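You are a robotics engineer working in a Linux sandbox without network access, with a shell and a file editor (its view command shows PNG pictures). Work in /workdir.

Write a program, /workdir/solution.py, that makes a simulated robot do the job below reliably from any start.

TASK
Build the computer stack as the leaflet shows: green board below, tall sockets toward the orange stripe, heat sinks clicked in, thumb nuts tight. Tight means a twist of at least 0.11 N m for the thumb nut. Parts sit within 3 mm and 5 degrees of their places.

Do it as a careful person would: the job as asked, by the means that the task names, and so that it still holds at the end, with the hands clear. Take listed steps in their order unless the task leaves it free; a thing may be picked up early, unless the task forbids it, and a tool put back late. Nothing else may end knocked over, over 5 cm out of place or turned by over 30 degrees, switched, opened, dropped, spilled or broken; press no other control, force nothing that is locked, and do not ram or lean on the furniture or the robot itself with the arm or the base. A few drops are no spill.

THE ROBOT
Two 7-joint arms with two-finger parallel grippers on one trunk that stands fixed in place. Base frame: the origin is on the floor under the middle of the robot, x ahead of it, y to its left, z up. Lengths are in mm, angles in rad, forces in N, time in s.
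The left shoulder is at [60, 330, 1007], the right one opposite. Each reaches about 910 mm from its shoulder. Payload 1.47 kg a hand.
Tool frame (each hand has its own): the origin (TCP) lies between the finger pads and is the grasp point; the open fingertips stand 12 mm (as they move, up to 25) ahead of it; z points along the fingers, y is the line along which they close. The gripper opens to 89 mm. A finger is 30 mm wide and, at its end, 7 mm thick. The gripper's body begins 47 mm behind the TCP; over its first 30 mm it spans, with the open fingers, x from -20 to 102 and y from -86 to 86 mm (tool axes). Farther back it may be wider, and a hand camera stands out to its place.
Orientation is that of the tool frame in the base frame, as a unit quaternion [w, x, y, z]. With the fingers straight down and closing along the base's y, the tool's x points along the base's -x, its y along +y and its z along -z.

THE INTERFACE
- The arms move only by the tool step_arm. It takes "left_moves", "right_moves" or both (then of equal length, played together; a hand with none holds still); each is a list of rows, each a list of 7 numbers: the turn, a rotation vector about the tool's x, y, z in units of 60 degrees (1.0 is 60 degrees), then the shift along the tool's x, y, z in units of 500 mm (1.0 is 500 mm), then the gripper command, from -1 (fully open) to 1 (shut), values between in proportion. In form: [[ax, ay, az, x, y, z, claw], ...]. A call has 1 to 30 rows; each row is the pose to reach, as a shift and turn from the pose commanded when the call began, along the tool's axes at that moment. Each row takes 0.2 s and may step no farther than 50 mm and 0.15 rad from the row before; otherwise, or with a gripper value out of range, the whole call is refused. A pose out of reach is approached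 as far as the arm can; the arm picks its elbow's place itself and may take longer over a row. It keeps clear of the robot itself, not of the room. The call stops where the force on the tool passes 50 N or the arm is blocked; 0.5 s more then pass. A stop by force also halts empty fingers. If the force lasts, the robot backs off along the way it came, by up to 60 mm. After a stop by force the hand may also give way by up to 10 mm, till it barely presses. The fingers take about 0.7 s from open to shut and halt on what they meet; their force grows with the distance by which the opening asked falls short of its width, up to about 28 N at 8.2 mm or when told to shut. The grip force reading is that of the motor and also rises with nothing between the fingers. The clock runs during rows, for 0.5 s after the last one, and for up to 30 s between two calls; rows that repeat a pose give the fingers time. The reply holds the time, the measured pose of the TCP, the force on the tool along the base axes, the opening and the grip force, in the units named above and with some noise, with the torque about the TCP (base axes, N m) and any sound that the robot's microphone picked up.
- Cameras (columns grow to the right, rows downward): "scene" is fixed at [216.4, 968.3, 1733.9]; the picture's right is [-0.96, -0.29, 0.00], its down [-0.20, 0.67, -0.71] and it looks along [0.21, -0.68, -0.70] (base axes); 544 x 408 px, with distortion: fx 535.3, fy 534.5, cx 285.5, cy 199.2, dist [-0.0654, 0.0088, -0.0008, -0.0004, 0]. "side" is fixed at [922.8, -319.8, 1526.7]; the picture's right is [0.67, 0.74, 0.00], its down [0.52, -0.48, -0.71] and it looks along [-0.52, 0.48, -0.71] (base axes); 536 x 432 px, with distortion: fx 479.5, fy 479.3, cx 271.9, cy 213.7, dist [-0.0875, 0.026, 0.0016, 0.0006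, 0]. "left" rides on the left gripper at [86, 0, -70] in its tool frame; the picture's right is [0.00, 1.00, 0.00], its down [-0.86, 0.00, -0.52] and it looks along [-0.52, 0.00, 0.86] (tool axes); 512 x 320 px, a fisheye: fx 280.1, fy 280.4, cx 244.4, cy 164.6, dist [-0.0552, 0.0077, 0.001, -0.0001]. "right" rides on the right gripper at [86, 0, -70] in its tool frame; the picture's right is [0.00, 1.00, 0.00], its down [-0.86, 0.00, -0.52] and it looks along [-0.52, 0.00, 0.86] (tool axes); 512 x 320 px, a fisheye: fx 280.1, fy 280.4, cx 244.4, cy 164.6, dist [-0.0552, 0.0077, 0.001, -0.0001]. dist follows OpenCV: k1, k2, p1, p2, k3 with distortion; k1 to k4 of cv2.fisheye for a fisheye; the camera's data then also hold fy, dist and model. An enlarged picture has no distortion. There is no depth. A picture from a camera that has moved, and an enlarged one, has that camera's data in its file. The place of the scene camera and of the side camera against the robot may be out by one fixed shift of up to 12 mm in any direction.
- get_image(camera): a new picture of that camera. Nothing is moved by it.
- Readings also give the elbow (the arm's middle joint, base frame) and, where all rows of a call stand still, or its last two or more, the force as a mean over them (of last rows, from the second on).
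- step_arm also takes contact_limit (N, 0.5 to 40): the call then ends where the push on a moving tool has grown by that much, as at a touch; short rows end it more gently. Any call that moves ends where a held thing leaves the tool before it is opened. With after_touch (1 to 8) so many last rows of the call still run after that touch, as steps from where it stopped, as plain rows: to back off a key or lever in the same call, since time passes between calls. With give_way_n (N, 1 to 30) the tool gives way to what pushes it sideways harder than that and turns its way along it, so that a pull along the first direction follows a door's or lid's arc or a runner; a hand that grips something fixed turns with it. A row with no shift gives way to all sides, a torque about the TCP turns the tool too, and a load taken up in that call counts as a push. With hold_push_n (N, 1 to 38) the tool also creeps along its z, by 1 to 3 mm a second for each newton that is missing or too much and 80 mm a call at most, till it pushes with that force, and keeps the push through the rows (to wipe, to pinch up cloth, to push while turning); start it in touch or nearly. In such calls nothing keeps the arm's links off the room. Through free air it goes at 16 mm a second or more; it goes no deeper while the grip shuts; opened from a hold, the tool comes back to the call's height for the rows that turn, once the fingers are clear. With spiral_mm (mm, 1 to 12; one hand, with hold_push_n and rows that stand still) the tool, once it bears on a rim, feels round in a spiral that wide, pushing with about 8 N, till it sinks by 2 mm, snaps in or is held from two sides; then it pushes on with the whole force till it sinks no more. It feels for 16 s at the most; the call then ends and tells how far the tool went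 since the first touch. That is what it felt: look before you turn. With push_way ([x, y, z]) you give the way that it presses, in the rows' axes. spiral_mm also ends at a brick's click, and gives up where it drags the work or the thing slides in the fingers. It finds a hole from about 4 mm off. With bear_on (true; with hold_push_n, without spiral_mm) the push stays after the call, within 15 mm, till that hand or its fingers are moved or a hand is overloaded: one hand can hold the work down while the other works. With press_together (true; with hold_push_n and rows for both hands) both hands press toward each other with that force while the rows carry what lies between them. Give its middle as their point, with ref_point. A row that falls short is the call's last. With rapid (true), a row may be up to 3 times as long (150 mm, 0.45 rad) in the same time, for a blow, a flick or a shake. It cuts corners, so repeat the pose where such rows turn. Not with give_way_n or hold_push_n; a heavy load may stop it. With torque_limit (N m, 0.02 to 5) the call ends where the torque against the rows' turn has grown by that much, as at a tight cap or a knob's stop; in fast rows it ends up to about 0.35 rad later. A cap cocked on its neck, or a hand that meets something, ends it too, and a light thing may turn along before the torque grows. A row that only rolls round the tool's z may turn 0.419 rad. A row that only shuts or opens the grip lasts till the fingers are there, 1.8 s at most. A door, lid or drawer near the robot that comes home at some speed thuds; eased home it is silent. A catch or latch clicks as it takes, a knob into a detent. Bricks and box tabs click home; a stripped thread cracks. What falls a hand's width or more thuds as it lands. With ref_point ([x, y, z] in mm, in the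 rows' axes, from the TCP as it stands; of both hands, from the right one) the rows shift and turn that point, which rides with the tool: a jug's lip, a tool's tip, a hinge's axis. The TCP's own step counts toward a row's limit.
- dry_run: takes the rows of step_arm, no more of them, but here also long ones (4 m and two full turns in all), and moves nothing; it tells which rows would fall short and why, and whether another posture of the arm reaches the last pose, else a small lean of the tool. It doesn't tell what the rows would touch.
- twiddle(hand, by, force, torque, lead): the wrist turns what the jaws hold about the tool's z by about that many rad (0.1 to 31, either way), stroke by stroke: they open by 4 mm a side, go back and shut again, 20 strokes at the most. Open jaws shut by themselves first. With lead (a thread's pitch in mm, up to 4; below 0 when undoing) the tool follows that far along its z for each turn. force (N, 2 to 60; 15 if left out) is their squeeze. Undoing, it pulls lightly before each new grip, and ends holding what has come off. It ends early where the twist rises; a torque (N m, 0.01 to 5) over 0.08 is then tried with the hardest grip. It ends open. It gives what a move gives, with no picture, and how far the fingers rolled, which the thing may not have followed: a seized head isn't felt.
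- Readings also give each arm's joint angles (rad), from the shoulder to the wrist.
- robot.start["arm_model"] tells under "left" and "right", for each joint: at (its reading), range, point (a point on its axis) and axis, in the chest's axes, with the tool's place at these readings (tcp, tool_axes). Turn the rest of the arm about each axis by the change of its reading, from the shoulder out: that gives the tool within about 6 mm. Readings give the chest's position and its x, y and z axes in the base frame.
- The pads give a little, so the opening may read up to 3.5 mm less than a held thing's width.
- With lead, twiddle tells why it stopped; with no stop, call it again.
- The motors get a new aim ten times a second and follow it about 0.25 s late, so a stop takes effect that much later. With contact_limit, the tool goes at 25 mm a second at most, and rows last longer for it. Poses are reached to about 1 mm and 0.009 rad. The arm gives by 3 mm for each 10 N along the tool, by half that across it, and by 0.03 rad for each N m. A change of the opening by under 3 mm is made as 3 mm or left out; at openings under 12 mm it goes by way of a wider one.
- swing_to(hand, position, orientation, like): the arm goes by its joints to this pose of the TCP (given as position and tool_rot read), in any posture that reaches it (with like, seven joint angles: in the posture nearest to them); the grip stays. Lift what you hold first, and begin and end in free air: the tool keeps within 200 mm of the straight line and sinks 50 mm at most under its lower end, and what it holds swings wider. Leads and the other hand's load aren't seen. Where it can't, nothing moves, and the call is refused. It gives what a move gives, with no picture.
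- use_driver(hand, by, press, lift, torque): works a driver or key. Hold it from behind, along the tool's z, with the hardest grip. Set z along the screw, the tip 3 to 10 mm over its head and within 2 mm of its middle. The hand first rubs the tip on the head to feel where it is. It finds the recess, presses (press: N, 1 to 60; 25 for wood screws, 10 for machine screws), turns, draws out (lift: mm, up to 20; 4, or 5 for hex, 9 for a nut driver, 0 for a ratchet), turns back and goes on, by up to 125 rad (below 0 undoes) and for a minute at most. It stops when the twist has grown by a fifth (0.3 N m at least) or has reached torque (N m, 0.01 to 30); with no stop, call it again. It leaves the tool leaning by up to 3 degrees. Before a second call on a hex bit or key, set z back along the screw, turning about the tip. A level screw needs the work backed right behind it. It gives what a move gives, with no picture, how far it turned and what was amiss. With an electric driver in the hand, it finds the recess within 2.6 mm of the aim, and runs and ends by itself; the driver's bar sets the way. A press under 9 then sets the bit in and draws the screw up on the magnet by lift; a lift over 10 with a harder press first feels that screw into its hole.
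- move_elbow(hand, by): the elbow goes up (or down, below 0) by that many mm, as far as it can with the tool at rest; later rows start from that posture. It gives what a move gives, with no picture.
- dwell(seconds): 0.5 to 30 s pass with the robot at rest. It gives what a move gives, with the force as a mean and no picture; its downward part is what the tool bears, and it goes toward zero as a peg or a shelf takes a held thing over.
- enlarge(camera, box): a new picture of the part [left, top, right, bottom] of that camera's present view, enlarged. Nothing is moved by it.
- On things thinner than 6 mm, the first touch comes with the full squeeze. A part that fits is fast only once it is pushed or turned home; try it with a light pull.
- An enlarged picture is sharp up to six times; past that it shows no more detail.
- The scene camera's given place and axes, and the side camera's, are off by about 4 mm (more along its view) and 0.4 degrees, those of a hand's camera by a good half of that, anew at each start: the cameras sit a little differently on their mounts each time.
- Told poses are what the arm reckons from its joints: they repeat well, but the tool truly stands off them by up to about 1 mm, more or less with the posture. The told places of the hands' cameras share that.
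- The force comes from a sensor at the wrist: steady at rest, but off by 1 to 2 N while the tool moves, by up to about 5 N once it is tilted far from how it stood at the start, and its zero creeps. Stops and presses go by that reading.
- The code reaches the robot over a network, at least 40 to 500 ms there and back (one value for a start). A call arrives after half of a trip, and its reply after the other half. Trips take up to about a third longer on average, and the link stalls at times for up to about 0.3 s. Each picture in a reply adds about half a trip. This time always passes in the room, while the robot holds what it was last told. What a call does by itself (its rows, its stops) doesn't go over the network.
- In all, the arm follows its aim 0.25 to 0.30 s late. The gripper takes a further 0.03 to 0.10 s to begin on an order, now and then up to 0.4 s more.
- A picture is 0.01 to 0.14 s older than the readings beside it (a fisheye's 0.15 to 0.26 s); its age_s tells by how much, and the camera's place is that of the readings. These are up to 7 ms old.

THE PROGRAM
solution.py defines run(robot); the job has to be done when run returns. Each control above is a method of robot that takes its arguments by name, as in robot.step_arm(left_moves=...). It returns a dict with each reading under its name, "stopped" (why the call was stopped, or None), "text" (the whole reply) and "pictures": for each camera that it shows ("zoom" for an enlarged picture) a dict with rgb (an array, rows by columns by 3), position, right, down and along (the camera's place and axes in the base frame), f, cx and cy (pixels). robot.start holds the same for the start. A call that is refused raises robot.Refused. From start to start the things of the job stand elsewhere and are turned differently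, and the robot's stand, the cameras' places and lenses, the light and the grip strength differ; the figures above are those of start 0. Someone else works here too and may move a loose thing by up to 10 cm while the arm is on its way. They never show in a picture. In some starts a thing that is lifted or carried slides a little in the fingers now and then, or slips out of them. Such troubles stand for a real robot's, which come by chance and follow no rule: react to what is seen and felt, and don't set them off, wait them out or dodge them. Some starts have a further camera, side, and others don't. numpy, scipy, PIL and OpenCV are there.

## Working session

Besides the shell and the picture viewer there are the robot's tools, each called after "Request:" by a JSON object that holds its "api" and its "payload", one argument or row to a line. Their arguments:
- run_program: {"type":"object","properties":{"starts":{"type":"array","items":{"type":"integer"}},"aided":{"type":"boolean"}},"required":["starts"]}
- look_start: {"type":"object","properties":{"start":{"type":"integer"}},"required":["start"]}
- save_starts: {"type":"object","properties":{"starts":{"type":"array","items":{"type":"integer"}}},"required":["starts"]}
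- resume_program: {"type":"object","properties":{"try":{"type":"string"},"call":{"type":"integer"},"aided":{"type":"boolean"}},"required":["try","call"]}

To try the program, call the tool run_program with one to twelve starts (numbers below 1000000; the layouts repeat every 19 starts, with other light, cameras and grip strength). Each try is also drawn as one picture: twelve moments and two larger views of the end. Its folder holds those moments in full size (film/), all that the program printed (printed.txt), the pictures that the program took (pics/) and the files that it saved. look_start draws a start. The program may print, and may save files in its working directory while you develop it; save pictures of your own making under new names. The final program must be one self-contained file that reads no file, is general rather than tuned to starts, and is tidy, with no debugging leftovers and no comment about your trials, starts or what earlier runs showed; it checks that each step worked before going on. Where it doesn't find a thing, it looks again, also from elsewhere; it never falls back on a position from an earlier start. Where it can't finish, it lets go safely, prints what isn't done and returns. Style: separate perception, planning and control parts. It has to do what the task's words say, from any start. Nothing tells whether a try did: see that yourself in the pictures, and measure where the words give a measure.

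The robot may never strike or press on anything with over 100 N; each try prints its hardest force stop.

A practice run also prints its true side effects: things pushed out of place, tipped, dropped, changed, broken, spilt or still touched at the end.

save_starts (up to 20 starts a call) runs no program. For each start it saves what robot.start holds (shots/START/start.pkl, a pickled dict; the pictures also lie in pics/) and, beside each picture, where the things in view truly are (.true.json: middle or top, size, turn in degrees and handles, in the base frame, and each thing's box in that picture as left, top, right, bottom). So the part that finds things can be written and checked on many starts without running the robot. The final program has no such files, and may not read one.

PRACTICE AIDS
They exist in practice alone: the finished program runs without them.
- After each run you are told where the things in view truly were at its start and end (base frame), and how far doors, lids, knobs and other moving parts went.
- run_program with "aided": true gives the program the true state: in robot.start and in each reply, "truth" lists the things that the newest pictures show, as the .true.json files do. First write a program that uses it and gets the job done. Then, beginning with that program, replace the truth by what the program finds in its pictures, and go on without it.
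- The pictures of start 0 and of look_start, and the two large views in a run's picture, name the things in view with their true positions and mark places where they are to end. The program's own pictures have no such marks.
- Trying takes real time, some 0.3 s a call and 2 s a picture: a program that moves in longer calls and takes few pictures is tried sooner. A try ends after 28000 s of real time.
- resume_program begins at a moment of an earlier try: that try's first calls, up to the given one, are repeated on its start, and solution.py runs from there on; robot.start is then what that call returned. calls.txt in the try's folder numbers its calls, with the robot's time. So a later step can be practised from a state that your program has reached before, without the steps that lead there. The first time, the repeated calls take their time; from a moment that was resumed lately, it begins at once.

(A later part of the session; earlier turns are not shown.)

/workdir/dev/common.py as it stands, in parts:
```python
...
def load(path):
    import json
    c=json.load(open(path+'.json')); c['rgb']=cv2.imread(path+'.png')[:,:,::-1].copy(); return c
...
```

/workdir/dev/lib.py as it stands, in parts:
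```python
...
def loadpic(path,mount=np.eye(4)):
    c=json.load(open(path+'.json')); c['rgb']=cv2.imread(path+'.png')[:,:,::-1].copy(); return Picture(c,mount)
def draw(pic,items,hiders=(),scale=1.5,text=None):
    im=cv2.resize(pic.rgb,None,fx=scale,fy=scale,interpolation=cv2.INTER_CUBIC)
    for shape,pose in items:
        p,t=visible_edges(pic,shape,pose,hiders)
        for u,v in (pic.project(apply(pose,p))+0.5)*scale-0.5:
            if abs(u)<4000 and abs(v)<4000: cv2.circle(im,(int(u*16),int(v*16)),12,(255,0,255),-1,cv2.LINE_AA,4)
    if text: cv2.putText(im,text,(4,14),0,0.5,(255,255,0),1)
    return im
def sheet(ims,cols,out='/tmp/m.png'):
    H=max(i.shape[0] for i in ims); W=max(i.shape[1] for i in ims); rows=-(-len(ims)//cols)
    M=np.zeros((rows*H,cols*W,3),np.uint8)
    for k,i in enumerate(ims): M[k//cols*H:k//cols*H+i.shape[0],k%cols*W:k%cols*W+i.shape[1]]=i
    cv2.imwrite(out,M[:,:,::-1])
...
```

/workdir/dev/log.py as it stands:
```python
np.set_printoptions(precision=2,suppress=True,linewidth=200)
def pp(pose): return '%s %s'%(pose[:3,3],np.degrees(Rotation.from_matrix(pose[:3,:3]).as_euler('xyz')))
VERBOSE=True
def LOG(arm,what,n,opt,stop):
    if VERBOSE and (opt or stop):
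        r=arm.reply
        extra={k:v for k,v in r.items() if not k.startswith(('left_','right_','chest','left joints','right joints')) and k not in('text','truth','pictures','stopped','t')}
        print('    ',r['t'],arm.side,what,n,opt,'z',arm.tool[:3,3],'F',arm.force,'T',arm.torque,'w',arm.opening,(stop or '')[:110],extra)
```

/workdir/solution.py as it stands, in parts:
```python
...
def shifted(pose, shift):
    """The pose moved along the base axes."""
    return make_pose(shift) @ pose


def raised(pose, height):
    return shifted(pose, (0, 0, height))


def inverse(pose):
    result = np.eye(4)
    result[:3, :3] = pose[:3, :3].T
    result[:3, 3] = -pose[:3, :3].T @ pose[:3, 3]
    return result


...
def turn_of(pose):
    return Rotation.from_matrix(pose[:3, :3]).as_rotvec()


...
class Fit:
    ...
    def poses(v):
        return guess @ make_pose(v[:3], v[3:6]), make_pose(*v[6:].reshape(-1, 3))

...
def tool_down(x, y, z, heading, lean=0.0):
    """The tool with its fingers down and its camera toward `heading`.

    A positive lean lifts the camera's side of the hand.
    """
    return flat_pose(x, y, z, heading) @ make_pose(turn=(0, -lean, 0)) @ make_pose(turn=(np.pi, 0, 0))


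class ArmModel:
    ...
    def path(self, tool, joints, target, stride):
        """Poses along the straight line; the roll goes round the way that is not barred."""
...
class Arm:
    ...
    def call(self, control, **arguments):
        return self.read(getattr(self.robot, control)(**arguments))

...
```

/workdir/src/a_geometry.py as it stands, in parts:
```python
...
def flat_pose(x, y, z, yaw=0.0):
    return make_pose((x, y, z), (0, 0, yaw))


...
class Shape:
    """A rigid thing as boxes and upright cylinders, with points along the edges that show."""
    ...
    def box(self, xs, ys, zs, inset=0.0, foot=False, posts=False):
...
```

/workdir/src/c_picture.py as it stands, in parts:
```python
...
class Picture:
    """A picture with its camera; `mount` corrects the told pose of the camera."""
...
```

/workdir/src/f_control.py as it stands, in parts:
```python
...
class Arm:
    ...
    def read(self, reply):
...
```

```bash
cd /workdir; grep -h -o "stopped in row 5 (left hand): the force on the tool changed[^}]*}" runs/007_start0/printed.txt | tail -1 | cut -c1-700; grep -h "commanded" runs/00[1-6]*/printed.txt | cut -c1-400 | sort | uniq -c | sort -rn | head -5; sed -n 35,46p runs/007_start0/printed.txt | cut -c1-330; cat dev/e3.py | head -30; head -c 1500 runs/00[345]*/printed.txt | cut -c1-200 | head -70
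```

```text
stopped in row 5 (left hand): the force on the tool changed by as much as was asked; the commanded pose now li {'stopped in row 5 (left hand)': "the force on the tool changed by as much as was asked; the commanded pose now lies on the row's line, as far along as the tool got"}
      3 STOP stopped in row 6 (left hand): the force on the tool changed by as much as was asked; the commanded pose now lies on the row's line, as far along as the tool got
      1 STOP stopped in row 8 (left hand): the force on the tool changed by as much as was asked; the commanded pose now lies on the row's line, as far along as the tool got
      1 STOP stopped in row 7 (left hand): the force on the tool changed by as much as was asked; the commanded pose now lies on the row's line, as far along as the tool got
      1 STOP stopped in row 13 (left hand): the force on the tool changed by as much as was asked; the commanded pose now lies on the row's line, as far along as the tool got
      1 STOP stopped in row 10 (left hand): the force on the tool changed by as much as was asked; the commanded pose now lies on the row's line, as far along as the tool got
at entry [-0.02 -0.1   5.8 ] [ 0.07 -0.19 -0.06]
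     98.0 left play 4 {'contact_limit': 6} z [431.9 105.6 799.6] F [-0.3  0.1  0. ] T [ 0.   -0.03  0.  ] w 28.1 stopped in row 4 (left hand): the force on the tool changed by as much as was asked; the commanded pose now li {'stopped in row 4 (left hand)': "the force on the tool changed by as much as was asked; the commanded pos
down [-0.31 -0.37  2.  ] [ 0.07 -0.19 -0.06]
     100.6 left play 8 {'hold_push_n': 10} z [432.2 105.7 799.1] F [-3.7  3.2 11.1] T [ 0.1   0.02 -0.03] w 28.1  {}
push [-0.27 -0.48  1.5 ] [0.16 0.22 0.05]
     103.0 left play 8 {'hold_push_n': 18} z [432.4 106.  798.7] F [-6.2  4.8 17.9] T [ 0.15  0.14 -0.05] w 28.1  {}
push [ 0.09 -0.42  1.1 ] [0.16 0.22 0.05]
     105.4 left play 8 {'hold_push_n': 26} z [432.3 106.1 797.6] F [-11.    6.5  26. ] T [ 0.13  0.17 -0.01] w 28.1  {'heard': 'snap'}
push [ 0.04 -0.31  0.  ] [0.12 0.32 0.2 ]
[-2.8  2.3  9.2]
find  [432.  106.  765.3] [ 0.  0. 48.] 0.0
sink in base [ 0.   0.  25.3] [  0.   0. -90.]
def run(robot):
    L=Arm(robot,'left'); R_=Arm(robot,'right')
    L.go([450,60,900],down(np.pi/2))
    p,R=view_pose([450,60,930],300,np.pi/2-0.001,1.45)
    print(p)
    o=robot.swing_to(hand='right',position=p.tolist(),orientation=R2q(R)); print(o['text'])
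    for g in (-1,-0.4,0.2,0.5,0.75,1):
        o=L.go(g=g,hold=4); print(g,o['left_width'],o['left_grasp_force'],o['left_position'],o['left_tool_rot'])
        robot.enlarge(camera='right',box=[130,60,360,290])
        robot.get_image(camera='left')
    L.go(R=down(0),g=0.2)
    robot.enlarge(camera='right',box=[130,60,360,290])
    robot.get_image(camera='right')
    robot.get_image(camera='side')
    o=robot.dry_run(left_moves=[[0,0,0,-0.9,0,0,0]]); print(o)
==> runs/003_start0/printed.txt <==
[387, 251, 758] [424. 251. 844.] 3.14 times; it has an f, cx and cy of its own dict_keys(['stopped', 'text', '3.14 times; it has an f, cx and cy of its own', 'truth', 'pictures'])
[387, 251, 758] [370. 251. 850.] 3.12 times; it has an f, cx and cy of its own dict_keys(['stopped', 'text', '3.12 times; it has an f, cx and cy of its own', 'truth', 'pictures'])
[487, 248, 758] [524. 248. 844.] 3.12 times; it has an f, cx and cy of its own dict_keys(['stopped', 'text', '3.12 times; it has an f, cx and cy of its own', 'truth', 'pictures'])
[487, 248, 758] [470. 248. 850.] 3.15 times; it has an f, cx and cy of its own dict_keys(['stopped', 'text', '3.15 times; it has an f, cx and cy of its own', 'truth', 'pictures'])
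[432, 106, 758] [469. 106. 874.] 2.24 times; it has an f, cx and cy of its own dict_keys(['stopped', 'text', '2.24 times; it has an f, cx and cy of its own', 'truth', 'pictures'])
[432, 106, 770] [392. 106. 895.] 2.37 times; it has an f, cx and cy of its own dict_keys(['stopped', 'text', '2.37 times; it has an f, cx and cy of its own', 'truth', 'pictures'])
[512, -11, 748] [549. -11. 834.] 6.82 times; it has an f, cx and cy of its own dict_keys(['stopped', 'text', '6.82 times; it has an f, cx and cy of its own', 'truth', 'pictures'])
[512, -11, 748] [495. -11. 840.] 6.82 times; it has an f, cx and cy of its own dict_keys(['stopped', 'text', '6.82 times; it has an f, cx and cy of its own', 'truth', 'pictures'])
[420, -50, 760] [457. -50. 846.] 2.95 times; it has an f, cx
==> runs/005_start0/printed.txt <==
[ 449.81031236 -129.68757266  990.72593184]
t: 8.1
left_position: [449.8, 59.5, 899.8]
left_tool_rot: [0.002, -0.705, 0.709, -0.001]
left_ft_force: [-0.3, -0.3, 0.3]
left_torque: [0.04, -0.04, 0.0]
left_width: 88.8
left_grasp_force: 0.0
left_joint angles: [0.939, 0.098, -0.339, 2.135, 0.037, 0.915, -0.997]
left_elbow: [120.2, 276.9, 1294.2]
right_position: [449.9, -129.9, 991.2]
right_tool_rot: [0.309, -0.635, 0.635, 0.312]
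right_ft_force: [-0.1, -0.1, 0.3]
right_torque: [-0.04, -0.01, -0.04]
right_width: 88.8
right_grasp_force: 0.1
right_joint angles: [-0.031, -0.18, 0.106, 2.363, 1.049, 1.171, 1.093]
right_elbow: [59.0, -324.1, 1305.0]
chest position: [0.3, 0.1, 1006.9]
chest axes: [[1.0, 0.0, 0.0], [0.0, 1.0, 0.0], [0.0, 0.0, 1.0]]
-1 88.8 0.0 [449.8, 59.5, 899.8] [0.002, -0.705, 0.709, -0.001]
-0.4 62.1 0.1 [449.8, 59.5, 899.7] [0.002, -0.705, 0.709, -0.001]
0.2 35.9 0.0 [449.8, 59.5, 899.7] [0.002, -0.705, 0.709, -0.001]
0.5 21.9 0.0 [449.8, 59.5, 899.7] [0.002, -0.705, 0.709, -0.001]
0.75 10.8 0.1 [449.8, 59.5, 899.7] [0.002, -0.705, 0.709, -0.001]
1 0.0 22.0 [449.8, 59.5, 899.8] [0.002, -0.705, 0.709, -0.001]
{'stopped': None, 'text': 'left hand would fall short: row 1 (row 1: the arm is stretched; short by 184.0 mm and 0.0 rad; no clear posture reaches the last pose from here)', 'left hand would fall shor
```

```bash
cd /workdir; cat > dev/e7.py <<'E'
def run(robot):
    import pickle
    L=Arm(robot,'left')
    cmd=L.tool.copy(); out=[]
    def go(poses,tag,**o):
        nonlocal cmd
        steps=[inverse(cmd)@p for p in poses]
        rows=[[*(turn_of(s)/(np.pi/3)),*(s[:3,3]/500),-1.0] for s in steps]
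        L.call('step_arm',left_moves=np.array(rows).tolist(),**o); cmd=poses[-1]
        out.append((tag,cmd,L.tool,L.joints))
    def mv(t,tag,stride=30,**o): go(L.model.path(cmd,L.joints,t,stride)+[t],tag,**o)
    T=tool_down(450,60,900,1.0); mv(T,'first')
    for k in range(3): go([T]*2,'still')
    for k in range(12): go([shifted(T,(0.2*(k+1),0,0))],'x')
    for k in range(12): go([shifted(T,(2.4,0.2*(k+1),0))],'y')
    for k in range(12): go([shifted(T,(2.4,2.4,-0.5*(k+1)))],'z')
    for k in range(4):
        mv(raised(T,20),'up',10); mv(T,'back',10)
    for k in range(3):
        mv(raised(T,8),'up8',10); mv(T,'guard',2,contact_limit=6)
    pickle.dump(out,open('out.pkl','wb'))
E
cat src/*.py dev/log.py dev/e7.py | sed 's/^VERBOSE=True/VERBOSE=False/' > solution.py
```

```text
(no output)
```

Request:
{"api": "run_program", "payload": {
  "starts": [0],
  "aided": true
}}

```text
start 0: the program crashed; ended at 0 s after 1 calls; force stops 0; side effects: none; picture: runs/010_start0/film.png
truly, at the start (base frame, mm): stack base middle [432.0, 106.0, 772.0], turned 138.0 degrees; green circuit board middle [387.0, 251.0, 765.0], turned -92.0 degrees; purple circuit board middle [487.0, 248.0, 765.0], turned -92.0 degrees; brass sleeve middle [304.0, -46.0, 763.0], turned -80.0 degrees; brass sleeve middle [347.0, -38.0, 763.0], turned -80.0 degrees; brass sleeve middle [390.0, -31.0, 763.0], turned -80.0 degrees; brass sleeve middle [434.0, -23.0, 763.0], turned -80.0 degrees; heat sink middle [512.0, -11.0, 748.0], turned 131.0 degrees; heat sink middle [638.0, 115.0, 748.0], turned -76.0 degrees; thumb nut middle [311.0, -91.0, 760.0], turned 100.0 degrees; thumb nut middle [355.0, -84.0, 760.0], turned 100.0 degrees; thumb nut middle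 [398.0, -76.0, 760.0], turned 100.0 degrees; thumb nut middle [442.0, -69.0, 760.0], turned 100.0 degrees; board rest middle [437.0, 250.0, 748.0], turned -92.0 degrees; peg holder middle [373.0, -57.0, 748.0], turned -80.0 degrees; stack leaflet middle [796.0, 158.0, 873.0], turned -97.0 degrees
truly, at the end (base frame, mm): stack base middle [432.0, 106.0, 772.0], turned 138.0 degrees; green circuit board middle [387.0, 251.0, 765.0], turned -92.0 degrees; purple circuit board middle [487.0, 248.0, 765.0], turned -92.0 degrees; brass sleeve middle [304.0, -46.0, 763.0], turned -80.0 degrees; brass sleeve middle [347.0, -38.0, 763.0], turned -80.0 degrees; brass sleeve middle [390.0, -31.0, 763.0], turned -80.0 degrees; brass sleeve middle [434.0, -23.0, 763.0], turned -80.0 degrees; heat sink middle [512.0, -11.0, 748.0], turned 131.0 degrees; heat sink middle [638.0, 115.0, 748.0], turned -76.0 degrees; thumb nut middle [311.0, -91.0, 760.0], turned 100.0 degrees; thumb nut middle [355.0, -84.0, 760.0], turned 100.0 degrees; thumb nut middle [398.0, -76.0, 760.0], turned 100.0 degrees; thumb nut middle [442.0, -69.0, 760.0], turned 100.0 degrees; board rest middle [437.0, 250.0, 748.0], turned -92.0 degrees; peg holder middle [373.0, -57.0, 748.0], turned -80.0 degrees; stack leaflet middle [796.0, 158.0, 873.0], turned -97.0 degrees
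Traceback (most recent call last):
  File "solution.py", line 691, in run
    T=tool_down(450,60,900,1.0); mv(T,'first')
                                 ~~^^^^^^^^^^^
  File "solution.py", line 690, in mv
    def mv(t,tag,stride=30,**o): go(L.model.path(cmd,L.joints,t,stride)+[t],tag,**o)
                                 ~~^^^^^^^^^^^^^^^^^^^^^^^^^^^^^^^^^^^^^^^^^^^^^^^^^
  File "solution.py", line 688, in go
    L.call('step_arm',left_moves=np.array(rows).tolist(),**o); cmd=poses[-1]
    ~~~~~~^^^^^^^^^^^^^^^^^^^^^^^^^^^^^^^^^^^^^^^^^^^^^^^^^^^
  File "solution.py", line 613, in call
    return self.read(getattr(self.robot, control)(**arguments))
                     ~~~~~~~~~~~~~~~~~~~~~~~~~~~~^^^^^^^^^^^^^
Refused: the rows must be a list of 1 to 30 entries
```

```bash
cd /workdir; python - <<'E'
exec(open('dev/lib.py').read())
out=pickle.load(open(sorted(glob.glob('runs/010*/out.pkl'))[0],'rb'))
np.set_printoptions(precision=1)
for tag,c,m,j in out: print(tag,c[:3,3]-(450,60,900),'err',m[:3,3]-c[:3,3],np.round(1000*turn_of(m@inverse(c))).astype(int),np.round((j-out[0][3])*1000).astype(int))
E
```

```text
Traceback (most recent call last):
  File "<stdin>", line 2, in <module>
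IndexError: list index out of range
```

```bash
cd /workdir; python - <<'E'
s=open('dev/e7.py').read()
s=s.replace("def mv(t,tag,stride=30,**o): go(L.model.path(cmd,L.joints,t,stride)+[t],tag,**o)","""def mv(t,tag,stride=30,**o):
        P=L.model.path(cmd,L.joints,t,stride)+[t]
        for i in range(0,len(P),18): go(P[i:i+18],tag,**o)""")
open('dev/e7.py','w').write(s)
E
cat src/*.py dev/log.py dev/e7.py | sed 's/^VERBOSE=True/VERBOSE=False/' > solution.py
```

```text
(no output)
```

Request:
{"api": "run_program", "payload": {
  "starts": [0],
  "aided": true
}}

```text
start 0: the program ran to its end; ended at 71 s after 55 calls; force stops 0; side effects: none; picture: runs/011_start0/film.png
truly, at the start (base frame, mm): stack base middle [432.0, 106.0, 772.0], turned 138.0 degrees; green circuit board middle [387.0, 251.0, 765.0], turned -92.0 degrees; purple circuit board middle [487.0, 248.0, 765.0], turned -92.0 degrees; brass sleeve middle [304.0, -46.0, 763.0], turned -80.0 degrees; brass sleeve middle [347.0, -38.0, 763.0], turned -80.0 degrees; brass sleeve middle [390.0, -31.0, 763.0], turned -80.0 degrees; brass sleeve middle [434.0, -23.0, 763.0], turned -80.0 degrees; heat sink middle [512.0, -11.0, 748.0], turned 131.0 degrees; heat sink middle [638.0, 115.0, 748.0], turned -76.0 degrees; thumb nut middle [311.0, -91.0, 760.0], turned 100.0 degrees; thumb nut middle [355.0, -84.0, 760.0], turned 100.0 degrees; thumb nut middle [398.0, -76.0, 760.0], turned 100.0 degrees; thumb nut middle [442.0, -69.0, 760.0], turned 100.0 degrees; board rest middle [437.0, 250.0, 748.0], turned -92.0 degrees; peg holder middle [373.0, -57.0, 748.0], turned -80.0 degrees; stack leaflet middle [796.0, 158.0, 873.0], turned -97.0 degrees
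truly, at the end (base frame, mm): stack base middle [432.0, 106.0, 772.0], turned 138.0 degrees; green circuit board middle [387.0, 251.0, 765.0], turned -92.0 degrees; purple circuit board middle [487.0, 248.0, 765.0], turned -92.0 degrees; brass sleeve middle [304.0, -46.0, 763.0], turned -80.0 degrees; brass sleeve middle [347.0, -38.0, 763.0], turned -80.0 degrees; brass sleeve middle [390.0, -31.0, 763.0], turned -80.0 degrees; brass sleeve middle [434.0, -23.0, 763.0], turned -80.0 degrees; heat sink middle [512.0, -11.0, 748.0], turned 131.0 degrees; heat sink middle [638.0, 115.0, 748.0], turned -76.0 degrees; thumb nut middle [311.0, -91.0, 760.0], turned 100.0 degrees; thumb nut middle [355.0, -84.0, 760.0], turned 100.0 degrees; thumb nut middle [398.0, -76.0, 760.0], turned 100.0 degrees; thumb nut middle [442.0, -69.0, 760.0], turned 100.0 degrees; peg holder middle [373.0, -57.0, 748.0], turned -80.0 degrees; board rest middle [437.0, 250.0, 748.0], turned -92.0 degrees; stack leaflet middle [796.0, 158.0, 873.0], turned -97.0 degrees
```

```bash
cd /workdir; python - <<'E'
exec(open('dev/lib.py').read())
out=pickle.load(open(sorted(glob.glob('runs/011*/out.pkl'))[0],'rb'))[1:]
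np.set_printoptions(precision=1)
for tag,c,m,j in out: print(tag,*np.round(c[:3,3]-(450,60,900),1),'err',*np.round(m[:3,3]-c[:3,3],1),'|',*np.round(1000*turn_of(m@inverse(c))).astype(int),'|',*np.round((j-out[0][3])*1000).astype(int))
E
```

```text
first 0.0 0.0 0.0 err 0.3 0.1 -0.4 | 0 4 -3 | 0 0 0 0 0 0 0
still 0.0 0.0 0.0 err 0.4 0.1 -0.2 | 0 4 -6 | 0 0 1 0 0 0 0
still 0.0 0.0 0.0 err 0.4 0.1 -0.2 | 0 4 -6 | 0 0 1 0 0 0 0
still 0.0 0.0 0.0 err 0.4 0.1 -0.2 | 0 4 -6 | 0 0 1 0 0 0 0
x 0.2 0.0 0.0 err 0.2 0.1 -0.2 | 0 4 -6 | 0 0 1 0 0 0 0
x 0.4 0.0 0.0 err 0.0 0.1 -0.2 | 0 4 -6 | 0 0 1 0 0 0 0
x 0.6 0.0 0.0 err -0.2 0.1 -0.2 | 0 4 -6 | 0 0 1 0 0 0 0
x 0.8 0.0 0.0 err 0.7 -0.5 0.1 | 0 4 -6 | 0 5 1 -5 1 2 -2
x 1.0 0.0 0.0 err 0.4 -0.5 0.0 | 0 4 -6 | 0 3 1 -5 1 2 -2
x 1.2 0.0 0.0 err 0.2 -0.5 0.0 | 0 4 -6 | 0 3 1 -5 1 2 -2
x 1.4 0.0 0.0 err 0.0 -0.5 0.0 | 0 4 -6 | 0 3 1 -5 1 2 -2
x 1.6 0.0 0.0 err -0.2 -0.5 0.0 | 0 4 -6 | 0 3 1 -5 1 2 -2
x 1.8 0.0 0.0 err -0.4 -0.5 0.0 | 0 4 -6 | 0 3 1 -5 1 2 -2
x 2.0 0.0 0.0 err 0.2 -0.5 0.0 | 0 4 -6 | -2 7 0 -8 1 2 -4
x 2.2 0.0 0.0 err -0.1 -0.6 0.0 | 0 4 -6 | -2 7 0 -8 1 2 -4
x 2.4 0.0 0.0 err -0.3 -0.6 0.0 | 0 4 -6 | -2 7 0 -8 1 2 -4
y 2.4 0.2 0.0 err -0.3 -0.8 0.0 | 0 4 -6 | -2 7 0 -8 1 2 -4
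y 2.4 0.4 0.0 err -0.3 -1.0 0.0 | 0 4 -6 | -2 7 0 -8 1 2 -4
y 2.4 0.6 0.0 err 0.9 -0.8 0.1 | 0 4 -6 | -3 8 0 -10 1 3 -5
y 2.4 0.8 0.0 err 0.4 0.1 -0.1 | 0 4 -6 | -3 5 0 -7 1 2 -7
y 2.4 1.0 0.0 err 0.4 -0.2 0.1 | 0 4 -6 | -3 5 0 -7 1 2 -7
y 2.4 1.2 0.0 err 0.4 -0.4 0.0 | 0 4 -6 | -3 5 0 -7 1 2 -7
y 2.4 1.4 0.0 err 0.4 -0.6 0.0 | 0 4 -6 | -3 5 0 -7 1 2 -7
y 2.4 1.6 0.0 err 0.4 -0.8 0.1 | 0 4 -6 | -3 5 0 -7 1 2 -7
y 2.4 1.8 0.0 err 0.3 0.0 -0.2 | 0 4 -6 | -3 3 -2 -3 1 2 -7
y 2.4 2.0 0.0 err 0.3 -0.3 -0.1 | 0 4 -6 | -3 3 0 -5 1 2 -7
y 2.4 2.2 0.0 err 0.3 -0.5 -0.1 | 0 4 -6 | -3 3 0 -5 1 2 -7
y 2.4 2.4 0.0 err 0.3 -0.7 -0.1 | 0 4 -6 | -3 3 0 -5 1 2 -7
z 2.4 2.4 -0.5 err 0.3 -0.7 0.4 | 0 4 -6 | -3 3 0 -5 1 2 -7
z 2.4 2.4 -1.0 err 0.2 -0.6 -0.2 | 0 4 -6 | -3 5 0 -3 1 -2 -7
z 2.4 2.4 -1.5 err 0.2 -0.6 0.4 | 0 4 -6 | -3 5 0 -3 1 -2 -7
z 2.4 2.4 -2.0 err 0.4 -0.6 -0.2 | 0 4 -6 | -5 7 0 -1 1 -4 -7
z 2.4 2.4 -2.5 err 0.4 -0.6 0.4 | 0 4 -6 | -5 7 0 -1 1 -4 -7
z 2.4 2.4 -3.0 err 0.3 -0.8 -0.2 | 0 4 -6 | -5 7 0 0 1 -7 -9
z 2.4 2.4 -3.5 err 0.3 -0.8 0.4 | 0 4 -6 | -5 7 0 0 1 -7 -9
z 2.4 2.4 -4.0 err 0.3 -0.7 -0.3 | 0 4 -6 | -5 8 0 2 3 -11 -9
z 2.4 2.4 -4.5 err 0.3 -0.7 0.3 | 0 4 -6 | -5 8 0 2 3 -11 -9
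z 2.4 2.4 -5.0 err 0.2 -0.9 0.0 | 0 4 -6 | -5 10 0 2 3 -12 -9
z 2.4 2.4 -5.5 err 0.3 -0.9 0.6 | 0 4 -6 | -5 10 0 2 3 -12 -9
z 2.4 2.4 -6.0 err 1.3 -0.5 -0.2 | 0 4 -6 | -7 14 0 2 5 -14 -11
up 0.0 0.0 20.0 err 0.3 -0.8 0.3 | 0 4 -6 | -3 -26 7 -31 -9 57 7
back 0.0 0.0 0.0 err 0.6 0.0 0.0 | 0 4 -6 | -9 1 8 -1 0 2 0
up 0.0 0.0 20.0 err 0.6 0.0 0.3 | -1 2 -6 | -9 -26 10 -31 -9 57 7
back 0.0 0.0 0.0 err 0.8 -0.2 -0.6 | 0 4 -6 | -14 1 14 -1 -2 0 0
up 0.0 0.0 20.0 err 0.6 -0.1 0.0 | 0 4 -6 | -14 -26 15 -29 -9 56 7
back 0.0 0.0 0.0 err 0.8 0.0 -0.6 | 0 4 -6 | -19 1 19 -1 -2 0 0
up 0.0 0.0 20.0 err 0.6 0.2 0.2 | 0 4 -6 | -19 -28 21 -29 -11 56 7
back 0.0 0.0 0.0 err 0.8 -0.1 -0.2 | 0 4 -6 | -23 1 24 -3 -2 2 0
up8 0.0 0.0 8.0 err 0.9 -0.2 0.2 | -1 2 -6 | -24 -11 24 -14 -6 22 3
guard 0.0 0.0 0.0 err 0.5 -0.4 -0.4 | 0 4 -6 | -24 1 26 -1 -4 2 2
up8 0.0 0.0 8.0 err 0.6 0.1 0.0 | 0 4 -6 | -26 -11 28 -12 -7 22 3
guard 0.0 0.0 0.0 err 0.4 0.1 -0.6 | 0 4 -6 | -28 0 28 0 -4 0 2
up8 0.0 0.0 8.0 err 0.3 -0.1 0.1 | -1 2 -6 | -28 -11 29 -14 -7 22 3
guard 0.0 0.0 0.0 err 0.4 0.1 -0.3 | 0 4 -6 | -30 0 31 -1 -4 0 2
```

```bash
cd /workdir
python - <<'E'
exec(open('dev/lib.py').read())
V=pickle.load(open('runs/006_start0/views.pkl','rb')); M0=pickle.load(open('dev/M0.pkl','rb'))
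ims=[]
rest=Shape(3.0)
rest.box((-40,40),(-88,88),(0,8))
for xs in ((-33,-27),(27,33)): rest.box(xs,(-88,88),(8,17))
for n,d,r in V:
    if n=='rest':
        p=Picture(d,M0); ims.append(draw(p,[(rest,flat_pose(436.9,249.6,739.3,np.radians(-92.05)))],scale=1.1))
files=['/workdir/runs/007_start0/pics/282_zoom','/workdir/runs/007_start0/pics/303_zoom']
for f in files: ims.append(draw(loadpic(f,M0),[(rest,flat_pose(436.9,249.6,739.3,np.radians(-92.05)))],scale=1.1))
print(len(ims)); sheet(ims[:6],3)
E
```

```text
5
```

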